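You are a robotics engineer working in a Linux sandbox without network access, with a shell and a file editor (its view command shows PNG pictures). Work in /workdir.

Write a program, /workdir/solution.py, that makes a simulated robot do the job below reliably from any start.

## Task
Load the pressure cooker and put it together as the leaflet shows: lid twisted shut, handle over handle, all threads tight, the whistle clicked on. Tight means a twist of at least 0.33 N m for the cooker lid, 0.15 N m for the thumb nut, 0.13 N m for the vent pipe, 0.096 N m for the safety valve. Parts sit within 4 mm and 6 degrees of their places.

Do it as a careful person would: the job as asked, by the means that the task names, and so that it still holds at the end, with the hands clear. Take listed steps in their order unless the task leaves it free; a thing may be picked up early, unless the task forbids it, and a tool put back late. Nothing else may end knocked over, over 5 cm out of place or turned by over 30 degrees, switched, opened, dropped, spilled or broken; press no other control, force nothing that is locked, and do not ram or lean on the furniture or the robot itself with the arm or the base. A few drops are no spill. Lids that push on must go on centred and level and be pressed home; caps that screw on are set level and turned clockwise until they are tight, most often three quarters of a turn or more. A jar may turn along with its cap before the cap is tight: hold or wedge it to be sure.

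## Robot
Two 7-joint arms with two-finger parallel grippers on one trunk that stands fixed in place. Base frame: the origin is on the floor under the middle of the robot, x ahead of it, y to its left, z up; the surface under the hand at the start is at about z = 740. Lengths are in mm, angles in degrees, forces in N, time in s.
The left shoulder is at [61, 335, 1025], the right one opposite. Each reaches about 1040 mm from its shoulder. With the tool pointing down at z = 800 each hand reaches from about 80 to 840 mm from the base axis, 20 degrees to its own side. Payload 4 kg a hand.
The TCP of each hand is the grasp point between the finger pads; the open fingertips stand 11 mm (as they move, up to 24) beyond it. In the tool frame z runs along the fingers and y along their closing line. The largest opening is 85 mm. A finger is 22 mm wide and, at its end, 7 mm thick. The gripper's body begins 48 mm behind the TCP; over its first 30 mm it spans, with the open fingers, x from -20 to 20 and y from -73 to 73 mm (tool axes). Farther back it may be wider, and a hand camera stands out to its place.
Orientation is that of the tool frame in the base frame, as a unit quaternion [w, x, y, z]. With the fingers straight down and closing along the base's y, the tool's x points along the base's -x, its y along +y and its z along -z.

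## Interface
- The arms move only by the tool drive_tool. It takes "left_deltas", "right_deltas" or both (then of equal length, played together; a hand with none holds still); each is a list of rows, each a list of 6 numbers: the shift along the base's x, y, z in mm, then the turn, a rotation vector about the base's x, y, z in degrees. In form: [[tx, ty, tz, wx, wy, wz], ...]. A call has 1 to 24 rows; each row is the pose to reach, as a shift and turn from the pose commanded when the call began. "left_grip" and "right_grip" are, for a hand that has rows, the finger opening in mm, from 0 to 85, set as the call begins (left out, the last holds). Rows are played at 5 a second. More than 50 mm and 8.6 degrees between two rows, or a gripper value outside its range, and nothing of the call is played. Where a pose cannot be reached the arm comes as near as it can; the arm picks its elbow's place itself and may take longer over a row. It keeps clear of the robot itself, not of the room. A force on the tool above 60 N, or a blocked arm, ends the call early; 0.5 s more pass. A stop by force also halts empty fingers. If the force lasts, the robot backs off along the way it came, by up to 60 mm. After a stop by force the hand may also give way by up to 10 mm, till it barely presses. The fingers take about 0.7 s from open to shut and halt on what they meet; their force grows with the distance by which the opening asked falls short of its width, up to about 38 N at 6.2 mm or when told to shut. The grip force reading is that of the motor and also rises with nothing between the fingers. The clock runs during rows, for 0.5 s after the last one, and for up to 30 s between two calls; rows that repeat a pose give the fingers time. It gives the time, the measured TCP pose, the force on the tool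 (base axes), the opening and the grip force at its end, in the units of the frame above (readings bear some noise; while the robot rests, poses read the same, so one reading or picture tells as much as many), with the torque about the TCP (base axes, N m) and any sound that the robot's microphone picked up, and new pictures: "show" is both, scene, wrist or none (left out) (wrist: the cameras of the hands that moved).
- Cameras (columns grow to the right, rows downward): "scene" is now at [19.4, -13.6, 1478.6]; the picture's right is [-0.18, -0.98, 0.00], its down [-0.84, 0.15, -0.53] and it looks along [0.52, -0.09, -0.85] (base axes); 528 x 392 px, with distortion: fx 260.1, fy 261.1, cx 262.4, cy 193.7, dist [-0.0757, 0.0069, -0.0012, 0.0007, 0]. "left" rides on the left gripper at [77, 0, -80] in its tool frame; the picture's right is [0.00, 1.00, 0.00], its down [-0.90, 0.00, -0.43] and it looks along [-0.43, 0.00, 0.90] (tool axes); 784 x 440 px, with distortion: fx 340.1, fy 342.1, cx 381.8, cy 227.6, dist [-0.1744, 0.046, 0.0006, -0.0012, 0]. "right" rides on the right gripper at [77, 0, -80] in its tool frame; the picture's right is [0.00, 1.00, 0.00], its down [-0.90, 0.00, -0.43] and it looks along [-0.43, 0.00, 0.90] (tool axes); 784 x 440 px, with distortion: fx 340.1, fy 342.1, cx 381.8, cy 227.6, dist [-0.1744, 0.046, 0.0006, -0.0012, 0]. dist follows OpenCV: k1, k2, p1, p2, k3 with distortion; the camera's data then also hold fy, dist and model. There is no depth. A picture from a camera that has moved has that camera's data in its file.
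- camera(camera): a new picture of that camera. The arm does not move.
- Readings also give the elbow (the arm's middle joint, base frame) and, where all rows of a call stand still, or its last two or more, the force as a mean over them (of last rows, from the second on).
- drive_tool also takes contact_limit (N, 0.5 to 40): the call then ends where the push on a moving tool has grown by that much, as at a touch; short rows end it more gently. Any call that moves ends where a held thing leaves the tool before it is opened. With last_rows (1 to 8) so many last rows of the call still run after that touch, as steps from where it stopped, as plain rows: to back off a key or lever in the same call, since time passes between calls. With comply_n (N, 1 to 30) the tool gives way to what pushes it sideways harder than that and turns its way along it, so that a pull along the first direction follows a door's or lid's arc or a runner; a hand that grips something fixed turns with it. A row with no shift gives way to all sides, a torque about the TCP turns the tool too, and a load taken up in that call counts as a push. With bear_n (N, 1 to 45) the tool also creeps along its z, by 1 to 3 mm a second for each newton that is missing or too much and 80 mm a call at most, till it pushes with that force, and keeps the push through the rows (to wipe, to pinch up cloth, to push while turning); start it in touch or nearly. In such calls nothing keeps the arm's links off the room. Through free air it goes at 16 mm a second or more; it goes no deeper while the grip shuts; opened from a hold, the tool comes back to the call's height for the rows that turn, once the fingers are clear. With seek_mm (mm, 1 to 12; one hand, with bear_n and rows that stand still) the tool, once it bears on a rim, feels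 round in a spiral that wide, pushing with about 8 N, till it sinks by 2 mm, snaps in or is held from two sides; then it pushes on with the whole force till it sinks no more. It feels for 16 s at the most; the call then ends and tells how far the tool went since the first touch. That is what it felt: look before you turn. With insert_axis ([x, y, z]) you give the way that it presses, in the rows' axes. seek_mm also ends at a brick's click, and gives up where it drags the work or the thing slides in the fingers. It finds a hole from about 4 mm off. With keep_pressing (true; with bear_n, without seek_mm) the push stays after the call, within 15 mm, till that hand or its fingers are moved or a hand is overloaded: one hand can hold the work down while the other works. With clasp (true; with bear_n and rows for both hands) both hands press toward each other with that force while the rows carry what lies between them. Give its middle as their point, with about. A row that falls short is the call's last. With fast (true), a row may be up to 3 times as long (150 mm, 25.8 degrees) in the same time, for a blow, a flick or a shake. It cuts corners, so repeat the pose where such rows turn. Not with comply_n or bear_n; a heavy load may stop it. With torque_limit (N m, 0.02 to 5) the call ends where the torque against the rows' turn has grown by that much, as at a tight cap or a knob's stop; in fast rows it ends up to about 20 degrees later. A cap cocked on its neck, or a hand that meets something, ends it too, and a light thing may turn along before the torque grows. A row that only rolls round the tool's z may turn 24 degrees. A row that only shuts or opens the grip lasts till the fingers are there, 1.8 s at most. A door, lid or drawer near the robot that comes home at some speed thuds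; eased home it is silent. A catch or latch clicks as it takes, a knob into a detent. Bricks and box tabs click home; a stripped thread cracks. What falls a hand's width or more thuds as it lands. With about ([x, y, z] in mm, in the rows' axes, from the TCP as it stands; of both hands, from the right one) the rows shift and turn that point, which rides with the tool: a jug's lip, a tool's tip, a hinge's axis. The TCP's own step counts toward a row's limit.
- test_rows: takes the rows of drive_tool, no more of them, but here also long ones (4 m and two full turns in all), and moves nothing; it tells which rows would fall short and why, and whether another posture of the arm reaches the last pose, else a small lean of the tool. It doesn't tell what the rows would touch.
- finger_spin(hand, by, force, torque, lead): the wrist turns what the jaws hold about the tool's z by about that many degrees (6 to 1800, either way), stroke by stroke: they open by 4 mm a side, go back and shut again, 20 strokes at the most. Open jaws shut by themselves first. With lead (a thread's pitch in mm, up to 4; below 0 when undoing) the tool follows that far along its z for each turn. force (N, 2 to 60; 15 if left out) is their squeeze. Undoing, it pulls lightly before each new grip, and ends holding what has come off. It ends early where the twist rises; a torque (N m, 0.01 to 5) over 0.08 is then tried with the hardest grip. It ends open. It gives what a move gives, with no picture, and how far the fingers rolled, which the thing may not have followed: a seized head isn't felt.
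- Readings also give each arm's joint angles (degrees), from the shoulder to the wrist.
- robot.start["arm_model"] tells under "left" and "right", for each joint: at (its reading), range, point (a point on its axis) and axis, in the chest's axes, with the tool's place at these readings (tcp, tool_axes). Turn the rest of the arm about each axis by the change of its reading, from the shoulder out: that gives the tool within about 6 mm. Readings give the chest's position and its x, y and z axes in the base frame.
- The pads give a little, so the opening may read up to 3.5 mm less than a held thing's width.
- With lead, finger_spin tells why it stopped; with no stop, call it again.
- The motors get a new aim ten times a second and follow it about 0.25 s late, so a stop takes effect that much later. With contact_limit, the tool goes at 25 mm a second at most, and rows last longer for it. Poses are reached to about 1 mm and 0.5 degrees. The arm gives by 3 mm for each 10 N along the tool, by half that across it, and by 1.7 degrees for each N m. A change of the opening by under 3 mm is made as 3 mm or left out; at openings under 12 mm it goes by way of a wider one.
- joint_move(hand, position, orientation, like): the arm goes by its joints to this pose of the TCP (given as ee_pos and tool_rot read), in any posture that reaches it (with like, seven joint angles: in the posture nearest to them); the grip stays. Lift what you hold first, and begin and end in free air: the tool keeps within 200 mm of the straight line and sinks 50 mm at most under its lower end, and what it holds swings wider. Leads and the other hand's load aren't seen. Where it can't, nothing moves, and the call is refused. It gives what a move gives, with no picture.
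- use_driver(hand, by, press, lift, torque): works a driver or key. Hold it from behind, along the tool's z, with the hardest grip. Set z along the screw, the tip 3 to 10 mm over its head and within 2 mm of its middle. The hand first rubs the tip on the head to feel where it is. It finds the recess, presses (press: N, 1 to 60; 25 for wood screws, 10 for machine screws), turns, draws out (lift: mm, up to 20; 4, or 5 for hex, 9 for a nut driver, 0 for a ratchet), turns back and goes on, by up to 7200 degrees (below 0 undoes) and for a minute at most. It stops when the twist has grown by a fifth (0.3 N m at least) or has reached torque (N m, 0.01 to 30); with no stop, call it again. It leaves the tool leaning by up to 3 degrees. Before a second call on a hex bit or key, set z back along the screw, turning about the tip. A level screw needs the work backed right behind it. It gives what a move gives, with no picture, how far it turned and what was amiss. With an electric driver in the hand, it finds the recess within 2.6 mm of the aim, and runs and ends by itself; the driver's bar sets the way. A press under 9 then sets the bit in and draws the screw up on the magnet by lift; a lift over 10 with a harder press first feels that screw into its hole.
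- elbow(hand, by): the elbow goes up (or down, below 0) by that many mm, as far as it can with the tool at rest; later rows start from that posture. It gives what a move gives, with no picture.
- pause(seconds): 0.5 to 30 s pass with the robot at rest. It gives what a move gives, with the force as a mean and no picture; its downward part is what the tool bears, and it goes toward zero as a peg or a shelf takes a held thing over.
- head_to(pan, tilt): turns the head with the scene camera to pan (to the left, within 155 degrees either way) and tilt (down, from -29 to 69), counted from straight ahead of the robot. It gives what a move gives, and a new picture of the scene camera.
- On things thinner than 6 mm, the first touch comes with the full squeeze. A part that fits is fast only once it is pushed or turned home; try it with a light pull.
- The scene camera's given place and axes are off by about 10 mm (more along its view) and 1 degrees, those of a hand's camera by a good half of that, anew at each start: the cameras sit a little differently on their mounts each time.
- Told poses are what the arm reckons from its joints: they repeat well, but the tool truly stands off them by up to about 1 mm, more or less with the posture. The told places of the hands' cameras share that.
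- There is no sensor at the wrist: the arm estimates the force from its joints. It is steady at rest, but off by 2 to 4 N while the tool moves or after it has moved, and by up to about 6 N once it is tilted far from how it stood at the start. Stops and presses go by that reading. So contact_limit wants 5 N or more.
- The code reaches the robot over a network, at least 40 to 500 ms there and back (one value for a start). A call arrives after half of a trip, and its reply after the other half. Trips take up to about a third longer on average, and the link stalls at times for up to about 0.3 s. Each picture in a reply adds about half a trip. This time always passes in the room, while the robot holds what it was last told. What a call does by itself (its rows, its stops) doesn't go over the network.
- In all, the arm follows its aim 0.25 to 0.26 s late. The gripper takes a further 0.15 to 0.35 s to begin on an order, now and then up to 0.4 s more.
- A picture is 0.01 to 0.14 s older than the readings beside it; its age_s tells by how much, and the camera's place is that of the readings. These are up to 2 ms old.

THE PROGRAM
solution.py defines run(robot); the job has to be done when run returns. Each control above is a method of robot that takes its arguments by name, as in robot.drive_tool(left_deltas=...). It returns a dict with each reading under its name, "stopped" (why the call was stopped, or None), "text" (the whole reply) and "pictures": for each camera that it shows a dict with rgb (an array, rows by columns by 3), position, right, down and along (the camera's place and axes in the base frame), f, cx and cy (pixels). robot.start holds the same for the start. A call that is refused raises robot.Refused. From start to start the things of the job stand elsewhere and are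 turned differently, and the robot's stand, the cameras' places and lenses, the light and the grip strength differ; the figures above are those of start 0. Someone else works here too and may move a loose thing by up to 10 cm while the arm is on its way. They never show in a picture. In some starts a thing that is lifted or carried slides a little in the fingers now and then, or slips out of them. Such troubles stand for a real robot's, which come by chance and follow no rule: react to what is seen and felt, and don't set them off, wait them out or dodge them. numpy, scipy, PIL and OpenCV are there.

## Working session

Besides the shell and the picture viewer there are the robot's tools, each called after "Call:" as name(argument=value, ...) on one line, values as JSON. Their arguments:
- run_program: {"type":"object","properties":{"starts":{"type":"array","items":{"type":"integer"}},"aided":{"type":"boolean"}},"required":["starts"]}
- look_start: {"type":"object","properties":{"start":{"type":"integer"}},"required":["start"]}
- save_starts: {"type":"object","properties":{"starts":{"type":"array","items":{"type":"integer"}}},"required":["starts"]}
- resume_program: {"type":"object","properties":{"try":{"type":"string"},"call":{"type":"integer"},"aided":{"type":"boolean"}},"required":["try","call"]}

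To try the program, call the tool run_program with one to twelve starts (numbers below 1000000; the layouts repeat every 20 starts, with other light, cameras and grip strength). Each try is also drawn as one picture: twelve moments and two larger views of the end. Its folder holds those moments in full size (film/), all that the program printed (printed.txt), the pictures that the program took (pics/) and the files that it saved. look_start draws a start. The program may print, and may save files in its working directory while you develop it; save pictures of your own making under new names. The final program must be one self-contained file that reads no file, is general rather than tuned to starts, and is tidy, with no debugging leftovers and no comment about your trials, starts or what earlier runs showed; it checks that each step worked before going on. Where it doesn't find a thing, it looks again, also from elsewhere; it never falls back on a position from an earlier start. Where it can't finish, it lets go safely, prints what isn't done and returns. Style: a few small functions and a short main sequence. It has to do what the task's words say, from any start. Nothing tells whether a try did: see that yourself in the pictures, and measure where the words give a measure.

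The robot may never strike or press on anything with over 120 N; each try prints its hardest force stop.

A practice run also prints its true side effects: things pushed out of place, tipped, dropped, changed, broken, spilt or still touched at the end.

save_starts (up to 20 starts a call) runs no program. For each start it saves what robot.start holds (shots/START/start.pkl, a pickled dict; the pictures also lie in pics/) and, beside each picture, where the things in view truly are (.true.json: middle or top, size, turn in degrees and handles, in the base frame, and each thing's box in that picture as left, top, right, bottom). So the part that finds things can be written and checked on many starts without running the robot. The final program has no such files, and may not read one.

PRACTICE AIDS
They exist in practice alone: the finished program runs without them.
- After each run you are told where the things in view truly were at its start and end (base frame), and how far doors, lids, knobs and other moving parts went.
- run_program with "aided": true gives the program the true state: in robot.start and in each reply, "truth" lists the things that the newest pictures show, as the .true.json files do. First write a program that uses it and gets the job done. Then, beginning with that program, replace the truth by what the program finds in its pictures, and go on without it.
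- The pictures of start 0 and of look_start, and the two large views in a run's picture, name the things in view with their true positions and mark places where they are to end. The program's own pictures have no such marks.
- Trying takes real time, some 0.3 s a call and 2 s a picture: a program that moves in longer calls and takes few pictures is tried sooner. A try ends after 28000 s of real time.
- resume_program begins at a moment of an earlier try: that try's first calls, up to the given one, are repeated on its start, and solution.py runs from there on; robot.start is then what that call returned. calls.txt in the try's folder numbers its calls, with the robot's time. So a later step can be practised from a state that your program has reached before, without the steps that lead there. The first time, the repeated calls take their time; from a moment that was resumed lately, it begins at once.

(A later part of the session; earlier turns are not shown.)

```bash
cd /workdir/dev; ls -la; wc -l p*.py; cat b.sh mk.sh; cat x1.py; cat mkprac.py
```

```text
total 392
drwxr-xr-x 3 agent agent  4096 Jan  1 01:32 .
drwxr-xr-x 7 agent agent  4096 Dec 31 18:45 ..
-rw-r--r-- 1 agent agent  3683 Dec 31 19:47 arm0.py
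-rwxr-xr-x 1 agent agent   277 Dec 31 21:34 b.sh
-rw-r--r-- 1 agent agent  3729 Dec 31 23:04 ba.py
-rw-r--r-- 1 agent agent  2736 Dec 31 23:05 ba2.py
drwxr-xr-x 2 agent agent  4096 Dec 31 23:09 bak026
-rw-r--r-- 1 agent agent  4989 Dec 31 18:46 base.py
-rw-r--r-- 1 agent agent  1323 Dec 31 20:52 c1.py
-rw-r--r-- 1 agent agent  2060 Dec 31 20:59 c2.py
-rw-r--r-- 1 agent agent  2828 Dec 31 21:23 d0.py
-rw-r--r-- 1 agent agent  2403 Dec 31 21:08 d1.py
-rw-r--r-- 1 agent agent  2272 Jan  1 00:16 d2.py
-rw-r--r-- 1 agent agent  2272 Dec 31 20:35 dbg.py
-rw-r--r-- 1 agent agent     0 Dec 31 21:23 dev.txt
-rw-r--r-- 1 agent agent  2433 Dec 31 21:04 dims.py
-rw-r--r-- 1 agent agent  1337 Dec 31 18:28 e1.py
-rw-r--r-- 1 agent agent  1412 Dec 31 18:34 e2.py
-rw-r--r-- 1 agent agent  1502 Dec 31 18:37 e3.py
-rw-r--r-- 1 agent agent  1890 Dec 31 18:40 e4.py
-rw-r--r-- 1 agent agent  1716 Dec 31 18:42 e5.py
-rw-r--r-- 1 agent agent  1700 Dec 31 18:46 e6.py
-rw-r--r-- 1 agent agent  1110 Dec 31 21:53 e7.py
-rw-r--r-- 1 agent agent  2250 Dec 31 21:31 h.py
-rw-r--r-- 1 agent agent  1576 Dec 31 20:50 lay.py
-rw-r--r-- 1 agent agent  1103 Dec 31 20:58 lay2.py
-rwxr-xr-x 1 agent agent   669 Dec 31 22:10 lg.sh
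-rw-r--r-- 1 agent agent  2940 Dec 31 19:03 m1.py
-rw-r--r-- 1 agent agent  3986 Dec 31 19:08 m2.py
-rw-r--r-- 1 agent agent  1784 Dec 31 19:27 m3.py
-rw-r--r-- 1 agent agent  2801 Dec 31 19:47 m4.py
-rw-r--r-- 1 agent agent  2499 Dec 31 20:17 m5.py
-rw-r--r-- 1 agent agent  3107 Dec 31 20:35 m6.py
-rw-r--r-- 1 agent agent   278 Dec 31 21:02 m_left0.pkl
-rw-r--r-- 1 agent agent   278 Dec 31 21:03 m_left12.pkl
-rw-r--r-- 1 agent agent   278 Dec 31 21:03 m_left18.pkl
-rw-r--r-- 1 agent agent   278 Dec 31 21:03 m_left19.pkl
-rw-r--r-- 1 agent agent   278 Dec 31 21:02 m_left6.pkl
-rw-r--r-- 1 agent agent   278 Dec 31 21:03 m_left7.pkl
-rw-r--r-- 1 agent agent   278 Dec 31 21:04 m_right0.pkl
-rw-r--r-- 1 agent agent   278 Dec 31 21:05 m_right12.pkl
-rw-r--r-- 1 agent agent   278 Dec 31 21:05 m_right18.pkl
-rw-r--r-- 1 agent agent   278 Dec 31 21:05 m_right19.pkl
-rw-r--r-- 1 agent agent   278 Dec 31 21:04 m_right6.pkl
-rw-r--r-- 1 agent agent   278 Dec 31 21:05 m_right7.pkl
-rwxr-xr-x 1 agent agent    44 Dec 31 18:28 mk.sh
-rw-r--r-- 1 agent agent  1225 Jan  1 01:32 mkprac.py
-rw-r--r-- 1 agent agent   856 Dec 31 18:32 mont.py
-rw-r--r-- 1 agent agent   196 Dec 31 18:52 mount_left0.pkl
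-rw-r--r-- 1 agent agent   196 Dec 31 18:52 mount_left18.pkl
-rw-r--r-- 1 agent agent   196 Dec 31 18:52 mount_left19.pkl
-rw-r--r-- 1 agent agent   196 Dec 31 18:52 mount_left6.pkl
-rw-r--r-- 1 agent agent   196 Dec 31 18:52 mount_left7.pkl
-rw-r--r-- 1 agent agent   196 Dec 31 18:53 mount_right0.pkl
-rw-r--r-- 1 agent agent   196 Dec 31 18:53 mount_right19.pkl
-rw-r--r-- 1 agent agent   196 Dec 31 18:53 mount_right6.pkl
-rw-r--r-- 1 agent agent  1883 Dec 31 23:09 p1_geo.py
-rw-r--r-- 1 agent agent  4236 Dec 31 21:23 p2_old.py
-rw-r--r-- 1 agent agent  5653 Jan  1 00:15 p2_shapes.py
-rw-r--r-- 1 agent agent  8885 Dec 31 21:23 p3_old.py
-rw-r--r-- 1 agent agent 10545 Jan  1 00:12 p3_vis.py
-rw-r--r-- 1 agent agent  1297 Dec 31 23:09 p4_cal.py
-rw-r--r-- 1 agent agent  6540 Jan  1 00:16 p5_arm.py
-rw-r--r-- 1 agent agent  7749 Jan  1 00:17 p6_find.py
-rw-r--r-- 1 agent agent 13904 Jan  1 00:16 p7_job.py
-rw-r--r-- 1 agent agent  4454 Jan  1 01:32 prac.py
-rw-r--r-- 1 agent agent   262 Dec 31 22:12 sub.py
-rwxr-xr-x 1 agent agent  1282 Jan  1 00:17 sum.sh
-rw-r--r-- 1 agent agent  1118 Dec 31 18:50 t1.py
-rw-r--r-- 1 agent agent  1273 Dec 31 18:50 t2.py
-rw-r--r-- 1 agent agent   566 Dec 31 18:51 t3.py
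-rw-r--r-- 1 agent agent  3527 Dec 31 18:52 t4.py
-rw-r--r-- 1 agent agent  4164 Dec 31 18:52 t5.py
-rw-r--r-- 1 agent agent  3204 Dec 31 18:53 t6.py
-rw-r--r-- 1 agent agent  1136 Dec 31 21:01 u1.py
-rw-r--r-- 1 agent agent   861 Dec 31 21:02 u2.py
-rw-r--r-- 1 agent agent   796 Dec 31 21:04 u3.py
-rw-r--r-- 1 agent agent   471 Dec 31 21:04 u4.py
-rw-r--r-- 1 agent agent   326 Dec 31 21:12 u5.py
-rw-r--r-- 1 agent agent  1353 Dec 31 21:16 u6.py
-rw-r--r-- 1 agent agent   761 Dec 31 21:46 u7.py
-rw-r--r-- 1 agent agent  1960 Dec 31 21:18 u8.py
-rw-r--r-- 1 agent agent  5692 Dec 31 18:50 v0.py
-rw-r--r-- 1 agent agent  2159 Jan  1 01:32 x1.py
   68 p1_geo.py
   76 p2_old.py
   94 p2_shapes.py
  163 p3_old.py
  196 p3_vis.py
   27 p4_cal.py
  138 p5_arm.py
  167 p6_find.py
  335 p7_job.py
   52 prac.py
 1316 total
#!/bin/bash
cd /workdir/dev; ./mk.sh p1_geo.py p2_shapes.py p3_vis.py p4_cal.py p5_arm.py p6_find.py p7_job.py d0.py d2.py "$@"; cd /tmp; python3 -c "exec(open('/workdir/solution.py').read())"; python3 -m pyflakes /workdir/solution.py 2>/dev/null | grep -v redefinition | head
#!/bin/bash
cat "$@" > /workdir/solution.py
def quarter_turn(arm, height):
    low = arm.free @ pose(-1.5) @ pose(ry=66) @ pose(-11, 0, FINGERTIP)
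    arm.travel(pose(z=45) @ low, grip=38)
    arm.settle(pose(z=6) @ low)
    arm.lower(10, step=1.5)
    log('   low', (arm.pose - low)[:3, 3], arm.joints)
    arm.rise(1)
    log('   width', arm.grip(0))
    centre = arm.free @ pose(z=height)
    up = centre @ pose(ry=-88) @ inv(centre) @ arm.pose
    arm.go(pose(z=30) @ arm.aim, pose(z=30) @ up, step=15)
    arm.go(pose(z=16 - height) @ up, step=5)
    arm.lower(12, step=1.5)
    log('   up', (arm.pose - up)[2, 3] + height, arm.width, arm.joints)
    arm.grip(38)
    arm.rise(45)

def shots(arm, name, tag):
    c = arm.free @ pose(z=10)
    for aside, d in ((-.3, 190), (.3, 190), (0, 430)):
        v = arm.look(arm.vantage(c, d, None, aside), grip=85)
    t = min((t for t in arm.robot.truth if t['name'] == name), key=lambda t: norm(np.array(t['centre']) - c[:3, 3]))
    log('SHOT', tag, name, v.n, (inv(arm.free) @ pose(*t['centre']))[:3, 3], t['tilt'], t['yaw'], t['size'])

def run(robot):
    nut = Part('thumb nut', NUT, 38, 24, around(15, 0, 26.3))
    valve = Part('safety valve', VALVE, 36, 21, around(60, 0, 26.3))
    vent = Part('vent pipe', VENT, 36, 21, around(60, 0, 26.3))
    whistle = Part('whistle', WHISTLE, 38, 26, around(15, 0, 31))
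    robot, pot, left, right = setup(robot, [nut, valve, vent, whistle])
    for arm, part, heights in ((left, nut, (8.5, 12, 4.5, 12)), (left, valve, (8.5, 10, 7.5, 10)), (right, whistle, (8.5, 13, 25, 13)), (right, vent, (8.5,))):
        try:
            if arm is right: left.park()
            pick(arm, part); arm.rise(40)
            put_down(arm, level(arm.free, facing=yaw(arm.free) + wrap(yaw(arm.held), 60)) if part.shape.period else level(arm.free, facing=yaw(arm.free) + yaw(arm.held)))
            for i, h in enumerate(heights):
                quarter_turn(arm, h)
                shots(arm, TN.get(part.name, part.name), i + 1)
        except Trouble as e:
            log('TROUBLE', e); arm.grip(38); arm.rise(40)
        arm.free = pose(-20 if arm is right else 0, 45 * arm.side * (-1 if arm is left else 1)) @ arm.free
# mkprac.py run call body.py -> prac.py with the calibration of that run
import sys
exec(open('/workdir/dev/h.py').read())
run,call=sys.argv[1],int(sys.argv[2]); M={};TR={}
for n in vnums(run):
    d=pickle.load(open(f'/workdir/runs/{run}/v{n:04d}.pkl','rb')); M[d['arm']]=d['mount'].tolist()
    for t in d['truth']:
        if n<=call: TR[t['name']]=t
        if n<60 and t['name'] in('cooker lid','ring trivet') and t['centre'][2]<775: TR['0'+t['name']]=t
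        if 'tray' in t['name']: TR[t['name']]=t
open('/workdir/dev/prac.py','w').write(f'''
MOUNTS={M!r}
TR={ {k:v for k,v in TR.items() if 'tray' in k or 'cooker' in k or k[0]=='0'}!r}
def setup(robot, things):
    G['r'] = robot = Spy(robot)
    pot = Part('pot', HANDLED_POT, 30, 12, [], TABLE); pot.pose = level(tpose(TR['cooker lid']), TABLE)
    left, right = Arm(robot, 'left', pot, things), Arm(robot, 'right', pot, things)
    for arm, tray, free in ((left, 'cooker lid tray', '0cooker lid'), (right, 'cooker pans tray', '0ring trivet')):
        arm.mount = np.array(MOUNTS[arm.name]); arm.tray = level(tpose(TR[tray]), TABLE)
        arm.free = level(tpose(TR[free]), TRAY, 110 * arm.side)
    return robot, pot, left, right
'''+open(sys.argv[3]).read())
```

```bash
cd /workdir/dev; cat p7_job.py
```

```text
# ---------------------------------------------------------------- the steps

def track(views, pot):
    T, met = refine(views, pot.shape, pot.pose, (5, 5, .02, .02, .02, 1), reaches=(10, 5, 3, 2))
    if met < .4:
        raise Trouble('the pot is not where it was')
    pot.pose = T


def carry(arm, seat, facing=None):
    """The hand's pose that has the held part at seat; a round part is turned so that the hand has this yaw."""
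    return (seat if facing is None else level(seat, facing=facing + yaw(arm.held))) @ inv(arm.held)


def align(arm, place, *shifts):
    """Looks at the pot from each shift of the hand's pose place(), fixing both it and the held part."""
    views = []
    for shift in shifts:
        goal = place()
        views.append(arm.look(arm.within_reach(pose(*level(goal)[:3, :3] @ shift) @ goal)))
        track(views, arm.pot)


def inspect(arm, part, seat):
    """Checks that the part sits at seat on the pot, and gives where it does."""
    pot, spread = arm.pot, (5, 5, 5, *part.shape.sway, 5) if 20 < part.shape.size < 88 else FLAT
    for aside in (0, -.6, .6):
        view = close_look(arm, pot, aside)
        track([view], pot)
        T, met = refine([view], part.shape, view.search(part.shape, pot.pose @ seat, 6)[0], spread)
        found = inv(pot.pose) @ T
        if met > .4 and apart(found, seat) < 4 and abs((found - seat)[2, 3]) < 5 and norm(lean(found)) < 6:
            return found
    part.pose = T if met > .4 else None
    raise Trouble(f'the {part.name} does not sit right')


def load(arm, pan, height, tilt, creep):
    """Lowers a pan into the pot, leaning the hand so that its body clears the wall; let go, the pan creeps a little."""
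    def seat():
        return level(pot.pose @ pot.stack, TABLE + height, facing) @ pose(y=-creep)

    def leaning(angle):
        return seat() @ pose(0, 51) @ pose(rx=-angle) @ pose(0, -51)

    pot, facing = arm.pot, arm.easy_yaw(arm.pot.pose)
    align(arm, lambda: carry(arm, level(seat(), 880), facing), (40, 30, 30), (0, 0, 0))
    hand = inv(arm.held @ pose(rz=-yaw(arm.held)))
    arm.go(level(seat(), 900 - hand[2, 3]) @ hand, step=20, contact_limit=8)
    arm.go(pose(z=8) @ leaning(tilt) @ hand, step=10, swing=3, contact_limit=8)
    arm.settle(pose(z=8) @ leaning(tilt) @ hand)
    arm.lower(11, force=5)
    arm.part = None
    arm.move(pose(*3 * (tilt > 5) * seat()[:3, 1]) @ arm.aim, rest=2, grip=13)
    if pan.shape is DAL:
        for k in (.33, .67, 1):
            rim = apply(leaning(tilt * (1 - k)), [0, -55.5, 42])
            arm.move(pose(*rim, rz=facing) @ pose(rx=-tilt - k * 12) @ pose(0, 6, 16), step=4, swing=2, contact_limit=8)
    arm.move(arm.aim @ pose(z=30), step=15)
    arm.move(level(seat(), 960), step=30)
    pot.stack = pose(*.7 * inspect(arm, pan, pose(z=height))[:2, 3])


def lay(arm, part, height):
    """Lays the cover or the gasket down level."""
    def place(z=880):
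        return carry(arm, level(pot.pose @ offset, z), facing)

    pot, facing = arm.pot, arm.easy_yaw(arm.pot.pose)
    offset = pot.stack if part.shape is COVER else np.eye(4)
    align(arm, place, (35, 30 + arm.held[1, 3] / 2, 35))
    arm.look(place())
    arm.settle(place(TABLE + height + 10))
    arm.lower(14, force=5)
    arm.grip(part.width + 10)
    arm.rise(80)
    if part.shape is GASKET:
        pot.shape = SEALED_POT
    inspect(arm, part, pose(z=height))


def set_lid(arm, lid):
    """Sets the lid on, turned back from the pot's handle so that its lugs pass the flange."""
    pot, seat = arm.pot, pose(z=.8, rz=46) @ LID_SEAT
    view = arm.look(pose(z=25) @ carry(arm, pot.pose @ seat))
    T, met = refine([view], HANDLE_END, pot.pose, (5, 5, .02, .02, .02, .02))
    log('  handle check', (T - pot.pose)[:3, 3], met)
    if met < .4 or apart(T, pot.pose) > 4:
        raise Trouble('the pot is not where it was')
    arm.settle(pose(z=17) @ carry(arm, pot.pose @ seat))
    arm.lower(22, step=2.5)
    if (arm.pose @ arm.held - pot.pose @ seat)[2, 3] > 3:
        raise Trouble('the lid does not go down')
    arm.grip(lid.opening)
    arm.rise(50)
    pot.pose, pot.shape = pot.pose @ pose(rz=46), SHUT_POT


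def pot_heading(arm):
    """Finds the lid, and gives the heading of the pot's own handle under it."""
    view = locate(arm, arm.pot)
    T = arm.pot.pose @ pose(rz=best_turn([view], HANDLE_END, arm.pot.pose, range(-55, 11)))
    return yaw(refine([view], HANDLE_END, T, (.02, .02, .02, .02, .02, 3))[0])


def turn_lid(arm, angle):
    """Turns the lid clockwise by its bracket, bearing down on it."""
    pot = arm.pot
    grip = LID_SEAT @ pose(79, 0, 44 if pot.shape is SHUT_POT else 56, rz=180)
    arm.travel(pose(z=40) @ pot.pose @ grip, grip=42)
    arm.go(pot.pose @ grip, step=5, contact_limit=8)
    arm.grip(0)
    arm.drive([pot.pose @ pose(rz=-a) @ grip for a in np.r_[0, 0, np.linspace(0, angle, 16)]], bear_n=22)
    pot.pose = level(arm.pose @ inv(grip), TABLE)
    log('  torque', arm.torque[2] + np.cross((arm.pose - pot.pose)[:3, 3], arm.force)[2] / 1000)
    arm.grip(42)
    arm.rise(60)


def shut_lid(arm):
    """Twists until the pot turns along; pressed onto the table, it takes well over the lid's tight twist to do so."""
    after = pot_heading(arm)
    for _ in range(4):
        before = after
        turn_lid(arm, max(0, wrap(yaw(arm.pot.pose) - before)) + 6)
        after = pot_heading(arm)
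        log('shut', before, after, yaw(arm.pot.pose), [(t['name'], t['yaw']) for t in arm.robot.truth if 'cooker' in t['name']])
        if wrap(before - after) > 2.5 and abs(wrap(yaw(arm.pot.pose) - after)) < 6:
            return
    raise Trouble('the lid is not shut tight')


MISSES = [(0, 0), *(pose(rz=a + turn)[:2, 0] * r for r, turn in ((.9, 0), (1.7, 30)) for a in (0, 180, 60, 240, 120, 300))]


def slip_on(arm, seat, stud, entered):
    """Lowers the held part over a stud of this height, feeling for it; entered is the most that may then be left."""
    def place():
        return carry(arm, pot.pose @ seat, None if arm.part.shape is HANDLE else yaw(pot.pose) + side_on(arm, pot.pose))

    pot = arm.pot
    if arm.part.shape is HANDLE:
        align(arm, place, (apply(inv(place()) @ pot.pose, [70, 0, 0])[0] + 35, 55, 70))
        arm.look(pose(z=stud + 6) @ place())
    else:
        align(arm, place, (0, 0, stud + 30), (0, 0, stud + 4))
    for miss in MISSES:
        arm.settle(pose(z=stud + 3) @ place() @ pose(*miss))
        arm.lower(stud + 6, step=1.5)
        gap = (arm.pose - place())[2, 3]
        log('  slip', miss, 'gap %.1f' % gap, arm.force, (inv(place()) @ arm.pose)[:3, 3])
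        if gap < entered:
            return
        arm.rise(3)
    raise Trouble(f'the {arm.part.name} does not go onto its stud')


def mount_handle(arm, handle, free):
    """Sets the handle on its studs; if it lies too aslant in the hand for that, it is first laid flat at the free place."""
    def strain(place):
        hand = place @ inv(arm.held)
        return abs(wrap(yaw(hand) - arm.easy_yaw(hand))) + 20 * max(0, arm.overreach(hand) + 5)

    if norm(lean(arm.held)) > 2.5 and arm.overreach(pose(z=28) @ carry(arm, arm.pot.pose @ HANDLE_SEAT)) > -3:
        put_down(arm, min((level(free, TRAY, a) @ pose(-12) for a in range(0, 360, 20)), key=strain))
        pick(arm, handle)
        arm.rise(40)
    slip_on(arm, HANDLE_SEAT, 22, 5)
    arm.grip(42)
    arm.rise(50)
    arm.pot.shape = HANDLED_POT
    inspect(arm, handle, HANDLE_SEAT)


def drop_washer(arm, washer, seat):
    slip_on(arm, seat, 12.5, 4)
    arm.grip(33)
    arm.rise(40)
    inspect(arm, washer, seat)


def screw(arm, part, seat, torque):
    """Runs the part down its thread with a light grip, then tightens it with a hard one."""
    def spin(by, force, torque):
        reply = arm.read(arm.robot.finger_spin(hand=arm.name, by=by, force=force, torque=torque, lead=1.25))
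        log('  spin', by, force, torque, reply['fingers rolled'], (reply['stopped'] or '')[-30:], fmt(arm.pose), arm.joints[[2, 6]])
        return 'torque' in (reply['stopped'] or '')

    slip_on(arm, seat, 10, 8.5)
    arm.part = None
    tight = any(spin(1800, 10, .06) and any(spin(12, 60, torque) for _ in range(3)) for _ in range(8))
    arm.grip(38)
    arm.park()
    inspect(arm, part, seat)
    log('  after', [(t['name'], t['yaw']) for t in arm.robot.truth if 'cooker' in t['name']])
    if not tight:
        raise Failure(f'the {part.name} does not get tight')


def click_on(arm, whistle):
    seat = LID_SEAT @ pose(z=57.3)
    arm.heard = ''
    slip_on(arm, seat, 18, 12)
    for _ in range(8):
        if 'snap' not in arm.heard and arm.force[2] < 17:
            arm.move(pose(z=-2) @ arm.aim)
            log('  push', fmt(arm.pose), arm.force)
    arm.grip(38)
    arm.rise(40)
    if 'snap' not in arm.heard:
        arm.grip(0)
        arm.lower(40)
        for _ in range(10):
            if 'snap' not in arm.heard and arm.force[2] < 48:
                arm.move(pose(z=-2) @ arm.aim)
                log('  press', fmt(arm.pose), arm.force)
        arm.rise(40)
    inspect(arm, whistle, seat)
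    if 'snap' not in arm.heard:
        raise Failure('the whistle has not clicked')


def fit(arm, part, step, *details):
    """Picks the part and does its step, trying anew after trouble."""
    for attempt in range(6):
        try:
            if attempt or step is set_lid:
                locate(arm, arm.pot)
            pick(arm, part)
            arm.rise(40)
            step(arm, part, *details)
            arm.things.remove(part)
            return
        except Trouble as trouble:
            print(trouble)
            arm.rise(40)
            if arm.part:
                put_down(arm, part.pose)
    raise Failure(f'the {part.name} could not be put in place')


CALIBRATION = (-100, 320, 0, 0), (-90, 210, .35, -15), (-30, 200, -.3, 10), (30, 300, 0, -20), (90, 210, .3, 0), (100, 320, -.4, 10)


def get_bearings(arm):
    """Finds the pot with the head's camera and calibrates the hand's camera on it."""
    for tilt in (55, 48, 62):
        view = View(arm.robot.head_to(pan=0, tilt=tilt)['pictures']['scene'], np.eye(4))
        T = view.search(POT, pose(500, 0, TABLE), 300)[0]
        top = T @ pose(z=125)
        views = [arm.look(arm.vantage(top, distance, arm.easy_yaw(top) + arm.side * turn, aside, pitch), grip=85)
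                 for turn, distance, aside, pitch in CALIBRATION]
        mount, T, met = calibrate(views, T)
        if met > .65:
            arm.mount, arm.pot.pose = mount, level(T, TABLE)
            return
        arm.park()
    raise Trouble('the pot is not to be seen')


def bring_near(left, right):
    """Drags the empty pot by its rim until each hand can reach its places over the lid."""
    pot = left.pot
    for _ in range(4):
        goal = pot.pose
        for arm, place in 2 * ((left, pose(116, -12, 225)), (right, pose(z=255))):
            goal = arm.within_reach(goal @ place) @ inv(place)
        if apart(goal, pot.pose) < 8:
            return
        way = heading((inv(pot.pose) @ goal)[:3, 3])
        pot.grips = [pose(rz=way) @ pose(81, 0, 141.5, rz=a) for a in (-90, 90)]
        try:
            pick(left, pot)
            left.move(pose(*(goal - pot.pose)[:2, 3]) @ left.aim, step=6)
            pot.pose = level(left.pose @ left.held, TABLE)
        except Trouble as trouble:
            print(trouble)
        left.grip(pot.opening)
        left.rise(50)
        locate(left, pot)
    raise Trouble('the pot is out of reach')


def run(robot):
    pot = Part('pot', POT, 30, 12, [], TABLE)
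    pot.stack = np.eye(4)
    trivet = Part('trivet', TRIVET, 20, 3.6, around(90, -53.5, 30, 45))
    dal = Part('dal pan', DAL, 20, 4.3, around(15, -53.5, 54))
    rice = Part('rice pan', RICE, 20, 4.3, around(15, -53.5, 54))
    cover = Part('cover', COVER, 40, 21.6, around(15, 0, 36))
    gasket = Part('gasket', GASKET, 24, 8.8, around(90, -82.6, 24, 45), 752)
    lid = Part('lid', LID, 44, 29, [pose(z=52, rz=225)])
    handle = Part('handle', HANDLE, 45, 28.1, [pose(12, 0, 25.5, rz=a) for a in (0, 180)], 752)
    nuts = [Part('thumb nut', NUT, 38, 24, around(15, 0, 26.3)) for _ in range(2)]
    washers = [Part('washer', WASHER, 38, 24.8, around(180, 0, 22, 90), 752) for _ in range(2)]
    valve = Part('safety valve', VALVE, 36, 21, around(60, 0, 26.3))
    vent = Part('vent pipe', VENT, 36, 21, around(60, 0, 26.3))
    whistle = Part('whistle', WHISTLE, 38, 26, around(15, 0, 31))
    lefts, rights = [cover, lid, *washers, *nuts, valve, handle], [dal, gasket, rice, trivet, whistle, vent]
    things = lefts + rights
    left, right = Arm(robot, 'left', pot, things), Arm(robot, 'right', pot, things)
    try:
        left.park()
        right.park()
        get_bearings(left)
        find_tray(left, lefts)
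        bring_near(left, right)
        left.park()
        get_bearings(right)
        find_tray(right, rights)
        fit(right, trivet, load, 4, 21, 2.2)
        fit(right, dal, load, 16, 13, 1.2)
        fit(right, rice, load, 54, 2, 0)
        right.park()
        fit(left, cover, lay, 92)
        left.park()
        fit(right, gasket, lay, 125)
        right.park()
        fit(left, lid, set_lid)
        shut_lid(left)
        fit(left, handle, mount_handle, lid.pose)
        fit(left, nuts[0], screw, LID_SEAT @ pose(54, 0, 43), .22)
        fit(left, nuts[1], screw, LID_SEAT @ pose(104, 0, 43), .22)
        fit(left, washers[0], drop_washer, LID_SEAT @ pose(0, 0, 39))
        fit(left, washers[1], drop_washer, LID_SEAT @ pose(*BOSS, 28.5))
        fit(left, valve, screw, LID_SEAT @ pose(*BOSS, 31.5), .14)
        left.park()
        fit(right, vent, screw, LID_SEAT @ pose(0, 0, 42), .19)
        fit(right, whistle, click_on)
    except (Failure, robot.Refused) as failure:
        print(f'Stopped, as {failure}. Not done:', ', '.join(thing.name for thing in things))
    left.park()
    right.park()
```

```bash
cd /workdir/dev; cat p1_geo.py p2_shapes.py p3_vis.py p4_cal.py
```

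```text
"""Loads a pressure cooker and puts it together with two arms and their hand cameras.

Poses are 4x4 matrices in the base frame (mm, degrees). A part's frame lies in the middle of its
bottom. A hand's frame lies at its TCP, with z up when the fingers point down, y along the closing
line and the camera on the -x side.
"""
import cv2
import numpy as np
from numpy.linalg import inv, norm
from scipy.ndimage import gaussian_filter1d
from scipy.spatial.transform import Rotation

TABLE, TRAY, TRAVEL = 740., 744., 990.
REACH, WRIST, FINGERTIP = 726., 309.5, 23.5
CAMERA = np.array([-77., 0., 80.])
FLIP = np.diag([-1., 1., -1.])


class Failure(Exception):
    """The job cannot go on."""


class Trouble(Failure):
    """A step went wrong, but may be tried again."""


# ---------------------------------------------------------------- geometry

def pose(x=0., y=0., z=0., rx=0., ry=0., rz=0.):
    T = np.eye(4)
    T[:3, :3], T[:3, 3] = cv2.Rodrigues(np.radians([rx, ry, rz]))[0], (x, y, z)
    return T


def apply(T, points):
    return np.asarray(points, float) @ T[:3, :3].T + T[:3, 3]


def rotvec(R):
    return Rotation.from_matrix(R).as_rotvec(degrees=True)


def heading(v):
    return np.degrees(np.arctan2(v[1], v[0]))


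def wrap(angle, period=360.):
    return (angle + period / 2) % period - period / 2


def lean(T):
    """The turn about a level axis that takes the vertical to T's z."""
    axis = np.cross([0, 0, 1], T[:3, 2])
    return axis / (norm(axis) + 1e-12) * np.degrees(np.arccos(np.clip(T[2, 2], -1, 1)))


def yaw(T):
    return heading(pose(0, 0, 0, *-lean(T))[:3, :3] @ T[:3, 0])


def level(T, z=None, facing=None):
    """T set upright, at another height or heading if these are given."""
    return pose(T[0, 3], T[1, 3], T[2, 3] if z is None else z, rz=yaw(T) if facing is None else facing)


def apart(A, B):
    return norm(A[:2, 3] - B[:2, 3])


# ---------------------------------------------------------------- what the parts look like
# An edge is a row of point, tangent and the side from which it shows (zero: from any side).

def ring(r, z, side=0, at=(0, 0)):
    a = np.linspace(0, 2 * np.pi, int(14 + r), endpoint=False)
    c, s, o = np.cos(a), np.sin(a), 0 * a
    return np.c_[r * c + at[0], r * s + at[1], o + z, -s, c, o, side * c, side * s, o]


def outline(corners, z, side=0, gap=4.):
    """The edges along a chain of corners that runs counter-clockwise."""
    rows = []
    for a, b in zip(np.array(corners[:-1], float), np.array(corners[1:], float)):
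        n = max(3, int(norm(b - a) / gap))
        tx, ty = (b - a) / norm(b - a)
        rows += [[*(a + (b - a) * (i + .5) / n), z, tx, ty, 0, side * ty, -side * tx, 0] for i in range(n)]
    return np.array(rows)


def bar(x0, x1, half, z, side=0):
    return outline([(x0, -half), (x1, -half), (x1, half), (x0, half), (x0, -half)], z, side)


def hexagon(z, side=0):
    return outline([11.5 * np.array([np.cos(a), np.sin(a)]) for a in np.radians(range(0, 361, 60))], z, side)


def moved(T, edges):
    return np.c_[apply(T, edges[:, :3]), edges[:, 3:6] @ T[:3, :3].T, edges[:, 6:] @ T[:3, :3].T]


class Shape:
    """Edges, thin bright rims, and patches (colour, points that have it, points that have not).

    A shape that is not round repeats after period degrees and has a round core to be found by first.
    sway tells by about how many degrees it may lie tilted about its x and its y; in_hand is its look between the fingers.
    """

    def __init__(self, edges, *patches, rims=(), period=0, core=None, sway=(3, 3), in_hand=None):
        self.edges, self.patches, self.period, self.core = np.vstack([*rims, *edges]), patches, period, core or self
        self.in_hand = in_hand or self
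        self.is_rim = np.arange(len(self.edges)) < sum(map(len, rims))
        r, angle = norm(self.edges[:, :2], axis=1), heading(self.edges.T)
        self.size, self.top = r.max(), self.edges[:, 2].max()
        self.sway = sway if self.size > 20 else (.1, .1)
        pieces = [r < 92, r > 92] if r.min() < 76 else [abs(wrap(angle - a)) < 13 for a in range(0, 360, 20)]
        self.hulls = [np.r_[p, p * [1, 1, 0]] for p in (self.edges[piece, :3] for piece in pieces) if len(p)]


RED, YELLOW, DARK, PALE, GREY = range(5)
SKIRT = [ring(89.3, 18.9, -1), ring(75, 18.8), ring(57.1, 27.6)]
BOSS = (-34.4, 35.9)
DOME, BRACKET = [*SKIRT, ring(14, 38.8), ring(12.2, 28.8, 0, BOSS)], bar(42, 128, 11.7, 30.9)
LID_SEAT = pose(z=116.7)
HANDLE_SEAT = LID_SEAT @ pose(104, 0, 31.1)
SPOKES = [moved(pose(rz=a), outline([(50, 4), (4, 4), (4, 50)], 5)) for a in (0, 90, 180, 270)]
GRIP_BAR = [bar(-64, 88.3, 14.05, 13, -1), bar(-64, 88.3, 14.05, 0, 1)]
HOLES = [(DARK, ring(1, 13, 0, (x, 0)), ring(7, 13, 0, (x, 0))) for x in (0, -50)]
POT_HANDLE = np.vstack([outline([(98, -13), (195, -13), (195, 13), (98, 13)], z, side) for z, side in ((98, -1), (87, 1))])
POT_DARK = DARK, bar(105, 185, 6, 95), outline([(105, -24), (205, -24), (205, 24), (105, 24)], 95)
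POT_RIM = [ring(87.2, 125.2, -1), ring(75, 130)]
SEALED_RIM = [ring(86.8, 131, -1), ring(78.6, 131), ring(75, 130)]

TRAY_RIM = Shape([bar(-158.5, 158.5, 148.5, 12)])
POT = Shape([*POT_RIM, POT_HANDLE], POT_DARK, period=360, core=Shape(POT_RIM))
HANDLE_END = Shape([POT_HANDLE[POT_HANDLE[:, 0] > 140]], POT_DARK)
SEALED_POT = Shape([*SEALED_RIM, POT_HANDLE], POT_DARK, period=360, core=Shape(SEALED_RIM))
TRIVET = Shape(SPOKES, rims=[ring(53.7, 17)], period=90, core=Shape([ring(53.7, 17)]),
               in_hand=Shape([*SPOKES, ring(54.7, 16.3, -1), ring(52.6, 18.5, 1), ring(54.8, 2, 1)]))
PAN = Shape([ring(55.8, 42.2, -1), ring(54.3, 43.8, 1), ring(55.1, 5.5, 1)])
DAL = Shape([], (YELLOW, ring(35, 26), ring(64, 42)), rims=[ring(54.7, 43.3)], in_hand=PAN)
RICE = Shape([], (PALE, ring(35, 26), ring(64, 42)), (GREY, ring(35, 26), ring(64, 42)), rims=[ring(54.7, 43)], in_hand=PAN)
COVER = Shape([ring(55.4, 7.3), ring(10.7, 25)], (PALE, ring(40, 7), ring(64, 7)))
GASKET = Shape([ring(86.5, 6, -1), ring(86.5, .5, 1), ring(78.5, 6, 1), ring(78.5, .5, -1)],
               (DARK, ring(82.6, 4), np.r_[ring(72, 4), ring(94, 4)]))
LID = Shape([*DOME, BRACKET], period=360, core=Shape(SKIRT))
SHUT_RIM = Shape([moved(LID_SEAT, edges) for edges in SKIRT])
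SHUT_POT = Shape([moved(LID_SEAT, edges) for edges in (*DOME, BRACKET)], period=360, core=SHUT_RIM)
HANDLED_POT = Shape([*(moved(LID_SEAT, edges) for edges in DOME), *(moved(HANDLE_SEAT, edges) for edges in GRIP_BAR)],
                    period=360, core=SHUT_RIM)
HANDLE = Shape([*GRIP_BAR, ring(3.4, 13), ring(3.4, 13, 0, (-50, 0))], *HOLES, period=360,
               core=Shape([ring(3.4, 13)], HOLES[0]), sway=(.3, 3))
NUT = Shape([ring(11.8, 13.2, -1), ring(11.8, 4, 1), ring(3, 13.2)], (YELLOW, ring(7.5, 13), np.r_[ring(18, 6), ring(1, 13)]))
WASHER = Shape([ring(12, 2.9, -1), ring(12, 1.2, 1), ring(4.35, 2.9, 1)], (RED, ring(8, 2.9), np.r_[ring(16, 2), ring(1, 2)]))
VALVE_CAP = RED, np.r_[ring(1, 15.5), ring(5, 15.5)], ring(12, 12)
VALVE_BODY = YELLOW, ring(9, 11), ring(17, 6)
VALVE = Shape([hexagon(12.6, -1), hexagon(.6, 1), ring(7.7, 16, -1)], VALVE_CAP, VALVE_BODY, period=60,
              core=Shape([ring(7.7, 16)], VALVE_CAP, VALVE_BODY))
VENT_BODY = GREY, np.r_[ring(7, 12), ring(2, 30)], ring(18, 4)
VENT = Shape([hexagon(12.8), hexagon(0, 1), ring(3.7, 32.4)], VENT_BODY, period=60,
             core=Shape([ring(10.4, 12.8), ring(3.7, 32.4)], VENT_BODY))
WHISTLE = Shape([ring(10.5, 32, -1), ring(13, 1.5, 1), ring(11.6, 23.5, 1)], (DARK, np.r_[ring(2, 33), ring(8, 33)], ring(19, 28)))


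# ---------------------------------------------------------------- seeing

FLAT = 5, 5, .02, .02, .02, 5


class View:
    """A picture from a hand's camera; mount corrects the told place of the camera."""

    def __init__(self, picture, mount):
        self.lens, self.told = picture, np.eye(4)
        self.told[:3, :3] = Rotation.from_matrix(np.c_[picture['right'], picture['down'], picture['along']]).as_matrix()
        self.told[:3, 3] = picture['position']
        self.pose = self.told @ mount
        rgb = cv2.GaussianBlur(picture['rgb'].astype(np.float32), (0, 0), .7) + 4
        self.image = np.sqrt(rgb / 255)
        self.free = np.zeros(rgb.shape[:2], np.uint8)
        self.free[6:-6, 6:-6] = 1
        (r, g, b), top, low = cv2.split(rgb), rgb.max(2), rgb.min(2)
        self.colours = np.array([np.clip((r - np.maximum(g, b)) / top, .2, .5) / .25,
                                 np.clip((np.minimum(r, g) - b) / top, .05, .4) / .25,
                                 -np.log(top) / .5, np.log(low) / .4, -np.clip((top - low) / top, .05, .3) / .1])
        gx, gy = (cv2.Sobel(self.image, -1, *d, scale=1 / 8) for d in ((1, 0), (0, 1)))
        self.grain = np.dstack([(gx * gx - gy * gy).sum(2), (2 * gx * gy).sum(2)])
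        self.grain /= (gx * gx + gy * gy).sum(2)[..., None] + .012 ** 2

    def local(self, points):
        return (points - self.pose[:3, 3]) @ self.pose[:3, :3]

    def pixels(self, local):
        depth = np.maximum(local[..., 2], 20)
        x, y = local[..., 0] / depth, local[..., 1] / depth
        k1, k2, p1, p2, k3 = map(float, self.lens['dist'])
        r = np.minimum(x * x + y * y, 3)
        g = 1 + r * (k1 + r * (k2 + r * k3))
        return np.stack([self.lens['f'] * (x * g + 2 * p1 * x * y + p2 * (r + 2 * x * x)) + self.lens['cx'],
                         self.lens['fy'] * (y * g + p1 * (r + 2 * y * y) + 2 * p2 * x * y) + self.lens['cy']], -1)

    def project(self, points):
        return self.pixels(self.local(points))

    def scale(self, T):
        return self.lens['f'] / norm(self.local(T[:3, 3]))

    def index(self, uv):
        rows, columns = self.free.shape
        return (uv[..., 1] + .5).clip(0, rows - 1).astype(int), (uv[..., 0] + .5).clip(0, columns - 1).astype(int)

    def hide(self, points, margin=3):
        """Marks what lies behind these points' hull as hidden."""
        hull = cv2.convexHull(self.project(points).round().astype(np.int32))
        cv2.fillConvexPoly(self.free, hull, 0)
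        cv2.polylines(self.free, [hull], True, 0, 2 * margin)

    def hide_shape(self, shape, T, margin=3):
        for hull in shape.hulls:
            self.hide(apply(T, hull), margin)

    def hide_fingers(self, hand, width):
        half = width / 2
        tip = 15 * (half / 42.5) ** 2.3 - 23
        for s in (-1, 1):
            self.hide(apply(hand, [(x, s * y, z) for x in (-11, 11) for y in (half, half + 8) for z in (tip, tip + 40)]))
            self.hide(apply(hand, [(x, s * y, z) for x in (-19, 19)
                                   for y, z in ((half, tip + 38), (half + 27, tip + 38), (10, 55), (75, 55))]))

    def match(self, shape, T, shifts, blur=1.):
        """How well the shape fits at T, shifted by each of the shifts: 0 to 1."""
        shifts = (shifts @ self.pose[:3, :3]).astype(np.float32)[:, None]

        def sample(rows, most):
            rows = moved(T, rows[::1 + len(rows) // most])
            local = self.local(rows[:, :3]).astype(np.float32) + shifts
            at = self.index(self.pixels(local))
            shows = self.free[at] * (-(local * (rows[:, 6:] @ self.pose[:3, :3])).sum(2) >= 0)
            return rows, local, at, shows / np.maximum(shows.sum(1, keepdims=True), .3 * len(rows))

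        if getattr(self, 'blur', None) != blur:
            self.blur, self.blurred = blur, cv2.GaussianBlur(self.grain, (0, 0), blur) * np.hypot(1, blur / 1.4)
        rows, local, at, weight = sample(shape.edges, 90)
        t = rows[:, 3:6] @ self.pose[:3, :3]
        u, v = (t[:, i] - t[:, 2] * local[..., i] / local[..., 2] for i in (0, 1))
        grain = self.blurred[at]
        score = (weight * (grain[..., 0] * (v * v - u * u) - grain[..., 1] * 2 * u * v) / (u * u + v * v + 1e-6)).sum(1)
        score = .2 + .8 * score.clip(0, 1)
        for colour, inside, outside in shape.patches:
            (*_, a, wa), (*_, b, wb) = sample(inside, 24), sample(outside, 24)
            seen = wa.sum(1) * wb.sum(1)
            contrast = (self.colours[colour][a] * wa).sum(1) * wb.sum(1) - (self.colours[colour][b] * wb).sum(1) * wa.sum(1)
            score = score * (.3 + .7 * seen * np.tanh(1.5 * contrast.clip(0)))
        return score

    def search(self, shape, T, radius):
        """The best place of the shape within radius of T, in T's plane, and its score."""
        scale = self.scale(T)
        step = max(np.clip(shape.size / 25, 1.2, 2.5), 1.6 / scale)
        blur = max(1., .6 * step * scale)
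        grid = np.mgrid[-radius:radius + .1:step, -radius:radius + .1:step].reshape(2, -1).T
        shifts = grid[norm(grid, axis=1) <= radius] @ T[:3, :2].T
        scores = np.concatenate([self.match(shape.core, T, part, blur) for part in np.array_split(shifts, 1 + len(shifts) // 5000)])
        turns = wrap(np.arange(0, shape.period or 1, np.degrees(1.5 * step / shape.size)), shape.period or 360)
        shifts = shifts[np.argsort(-scores)[:min(len(shifts) // 6 + 1, 1000)]]
        scores = np.array([self.match(shape, T @ pose(rz=a), shifts, blur) for a in turns])
        i, j = np.unravel_index(scores.argmax(), scores.shape)
        return pose(*shifts[j]) @ T @ pose(rz=turns[i]), scores[i, j]

    def trace(self, shape, T, reach):
        """For the edge points that show: the points, the pixels of the picture's edges near them, normals, weights."""
        edges, rows = shape.edges, moved(T, shape.edges)
        uv = self.project(rows[:, :3])
        keep = (self.free[self.index(uv)] > 0) & (((self.pose[:3, 3] - rows[:, :3]) * rows[:, 6:]).sum(1) >= 0)
        if not keep.any():
            return edges[keep, :3], uv[keep], uv[keep], np.zeros(0)
        rows, uv = rows[keep], uv[keep]
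        along = self.project(rows[:, :3] + .1 * rows[:, 3:6]) - uv
        along /= norm(along, axis=1, keepdims=True)
        normal = along[:, ::-1] * [1, -1]
        d = np.arange(-reach - 4, reach + 4.01, .5)
        line = uv[:, None] + d[:, None] * normal[:, None]
        profile = sum(cv2.remap(self.image, (line + k * along[:, None]).astype(np.float32), None, cv2.INTER_CUBIC)
                      for k in (-1.5, 0, 1.5)) / 3
        slope = norm(profile[:, 2:] - profile[:, :-2], axis=2)
        sigma = 1.6 * np.hypot(1, self.scale(T))
        ridge = -3 * sigma * gaussian_filter1d(profile[:, 1:-1].min(2), sigma, order=2)
        slope = np.where(shape.is_rim[keep, None], ridge, slope)
        before, here, after, d = slope[:, 6:-8], slope[:, 7:-7], slope[:, 8:-6], d[8:-8]
        peaks = here * (here >= before) * (here >= after) * np.exp(-.7 * (d / reach) ** 2)
        best = np.arange(len(uv)), peaks.argmax(1)
        fine = (before - after)[best] / np.minimum((before - 2 * here + after)[best], -1e-6)
        offset = d[best[1]] + .25 * fine.clip(-1, 1)
        return edges[keep, :3], uv + offset[:, None] * normal, normal, (peaks[best] / .03 - .25).clip(0, 1)

    def misses(self, T, points, uv, normal, weight):
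        return ((self.project(apply(T, points)) - uv) * normal).sum(1)

    def met(self, shape, T):
        """The share of the shape's edge points that lie on edges of the picture."""
        trace = self.trace(shape, T, 3)
        good = (trace[3] > .2) & (abs(self.misses(T, *trace)) < 1 + .25 * self.scale(T))
        return good.sum() / max(len(good), .25 * len(shape.edges))


def best_turn(views, shape, T, angles):
    """The angle about T's z at which the shape fits the views best."""
    return max(angles, key=lambda a: sum(view.match(shape, T @ pose(rz=a), np.zeros((1, 3)), 1.5)[0] for view in views))


def solve(errors, weight, x, spread, scale):
    """One robust least squares step: makes errors(x) small while x stays within about spread of zero."""
    e, step = errors(x), 0 * x
    J = np.array([errors(x + .01 * unit) - errors(x - .01 * unit) for unit in np.eye(len(x))]).T / .02
    for _ in range(8):
        w = weight / (1 + ((e + J @ step) / scale) ** 2)
        step = -np.linalg.solve(J.T @ (w[:, None] * J) + np.diag(spread ** -2.), J.T @ (w * e) + x / spread ** 2)
    return x + step


def refine(views, shape, T, spread=FLAT, pivot=None, reaches=(6, 3, 2), seen=None):
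    """Fits the shape's edges to the views, from T on; gives the pose and the worst view's share of edges met.

    spread tells how far it may shift along and turn about the axes of pivot (T itself, if none);
    seen holds the pose that each view suggests by itself.
    """
    pivot = T if pivot is None else pivot
    offset, x = inv(pivot) @ T, np.zeros(6)
    for reach in reaches:
        traces = [view.trace(shape, T, reach) for view, T in zip(views, seen or [pivot @ pose(*x) @ offset] * len(views))]
        seen = None
        weight = np.concatenate([trace[3] for trace in traces])

        def errors(x):
            T = pivot @ pose(*x) @ offset
            return np.concatenate([view.misses(T, *trace) for view, trace in zip(views, traces)])

        x = solve(errors, weight, x, np.array(spread, float), reach / 4)
    T = pivot @ pose(*x) @ offset
    return T, min(view.met(shape, T) for view in views)



def refit(view, shape, hand, held):
    """Measures anew how a part lies in the hand; it may have slid and turned between the pads."""
    pads, T = hand @ pose(z=-18), hand @ held
    if shape.size > 20:
        spread = 2, .3, 1.5, shape.sway[0] / 3, 3, 2
        slides = np.mgrid[-4:5, 0:1, -9:2].reshape(3, -1).T @ hand[:3, :3].T
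        turned = [pads @ pose(rx=a, ry=b) @ inv(pads) @ T for a in np.arange(-3, 3.1, .5) * shape.sway[0] for b in range(-9, 10, 3)]
        scores = np.array([view.match(shape, start, slides, 2.5) for start in turned])
        i, j = np.unravel_index(scores.argmax(), scores.shape)
        far = pose(*slides[j]) @ turned[i]
    else:
        spread, far = (2, .2, .05, .05, .1, 2), view.search(shape, T, 10)[0]
    fits = [refine([view], shape, start, spread, pads, reaches)
            for start, reaches in ((T, (5, 3, 2)), (T, (16, 8, 4, 2)), (far, (8, 4, 2)))]
    T, met = max(fits, key=lambda fit: fit[1] + .08 * (fit is fits[0]))
    return inv(hand) @ T if met > .4 else held


def calibrate(views, T):
    """Finds how the camera truly sits on its hand from views of the pot, which stands near T.

    Gives the mount, the pot's pose and the worst view's share of edges that were met.
    """
    def errors(x):
        for view in views:
            view.pose = view.told @ pose(*x[:6])
        return np.concatenate([view.misses(T @ pose(*x[6:]), *trace) for view, trace in zip(views, traces)])

    x, spread = np.zeros(12), np.array([6, 6, 10, .7, .7, .7, 30, 30, .3, .1, .1, 10])
    for reach in (50, 10, 6, 3, 2):
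        if reach > 10:
            found = [max((view.search(POT.core, T @ pose(z=z), reach) for z in range(-24, 25, 6)), key=lambda f: f[1])[0]
                     for view in views]
            traces = [view.trace(POT.core, place, 4) for view, place in zip(views, found)]
        else:
            traces = [view.trace(POT, T @ pose(*x[6:]), reach) for view in views]
        x = solve(errors, np.concatenate([trace[3] for trace in traces]), x, spread, reach / 4)
        errors(x)
        if reach > 10:
            T, x[6:] = level(T @ pose(*x[6:]), TABLE), 0
            T = T @ pose(rz=best_turn(views, HANDLE_END, T, np.arange(-30, 30, .7)))
    T = T @ pose(*x[6:])
    return pose(*x[:6]), level(T), min(view.met(POT, T) for view in views)
```

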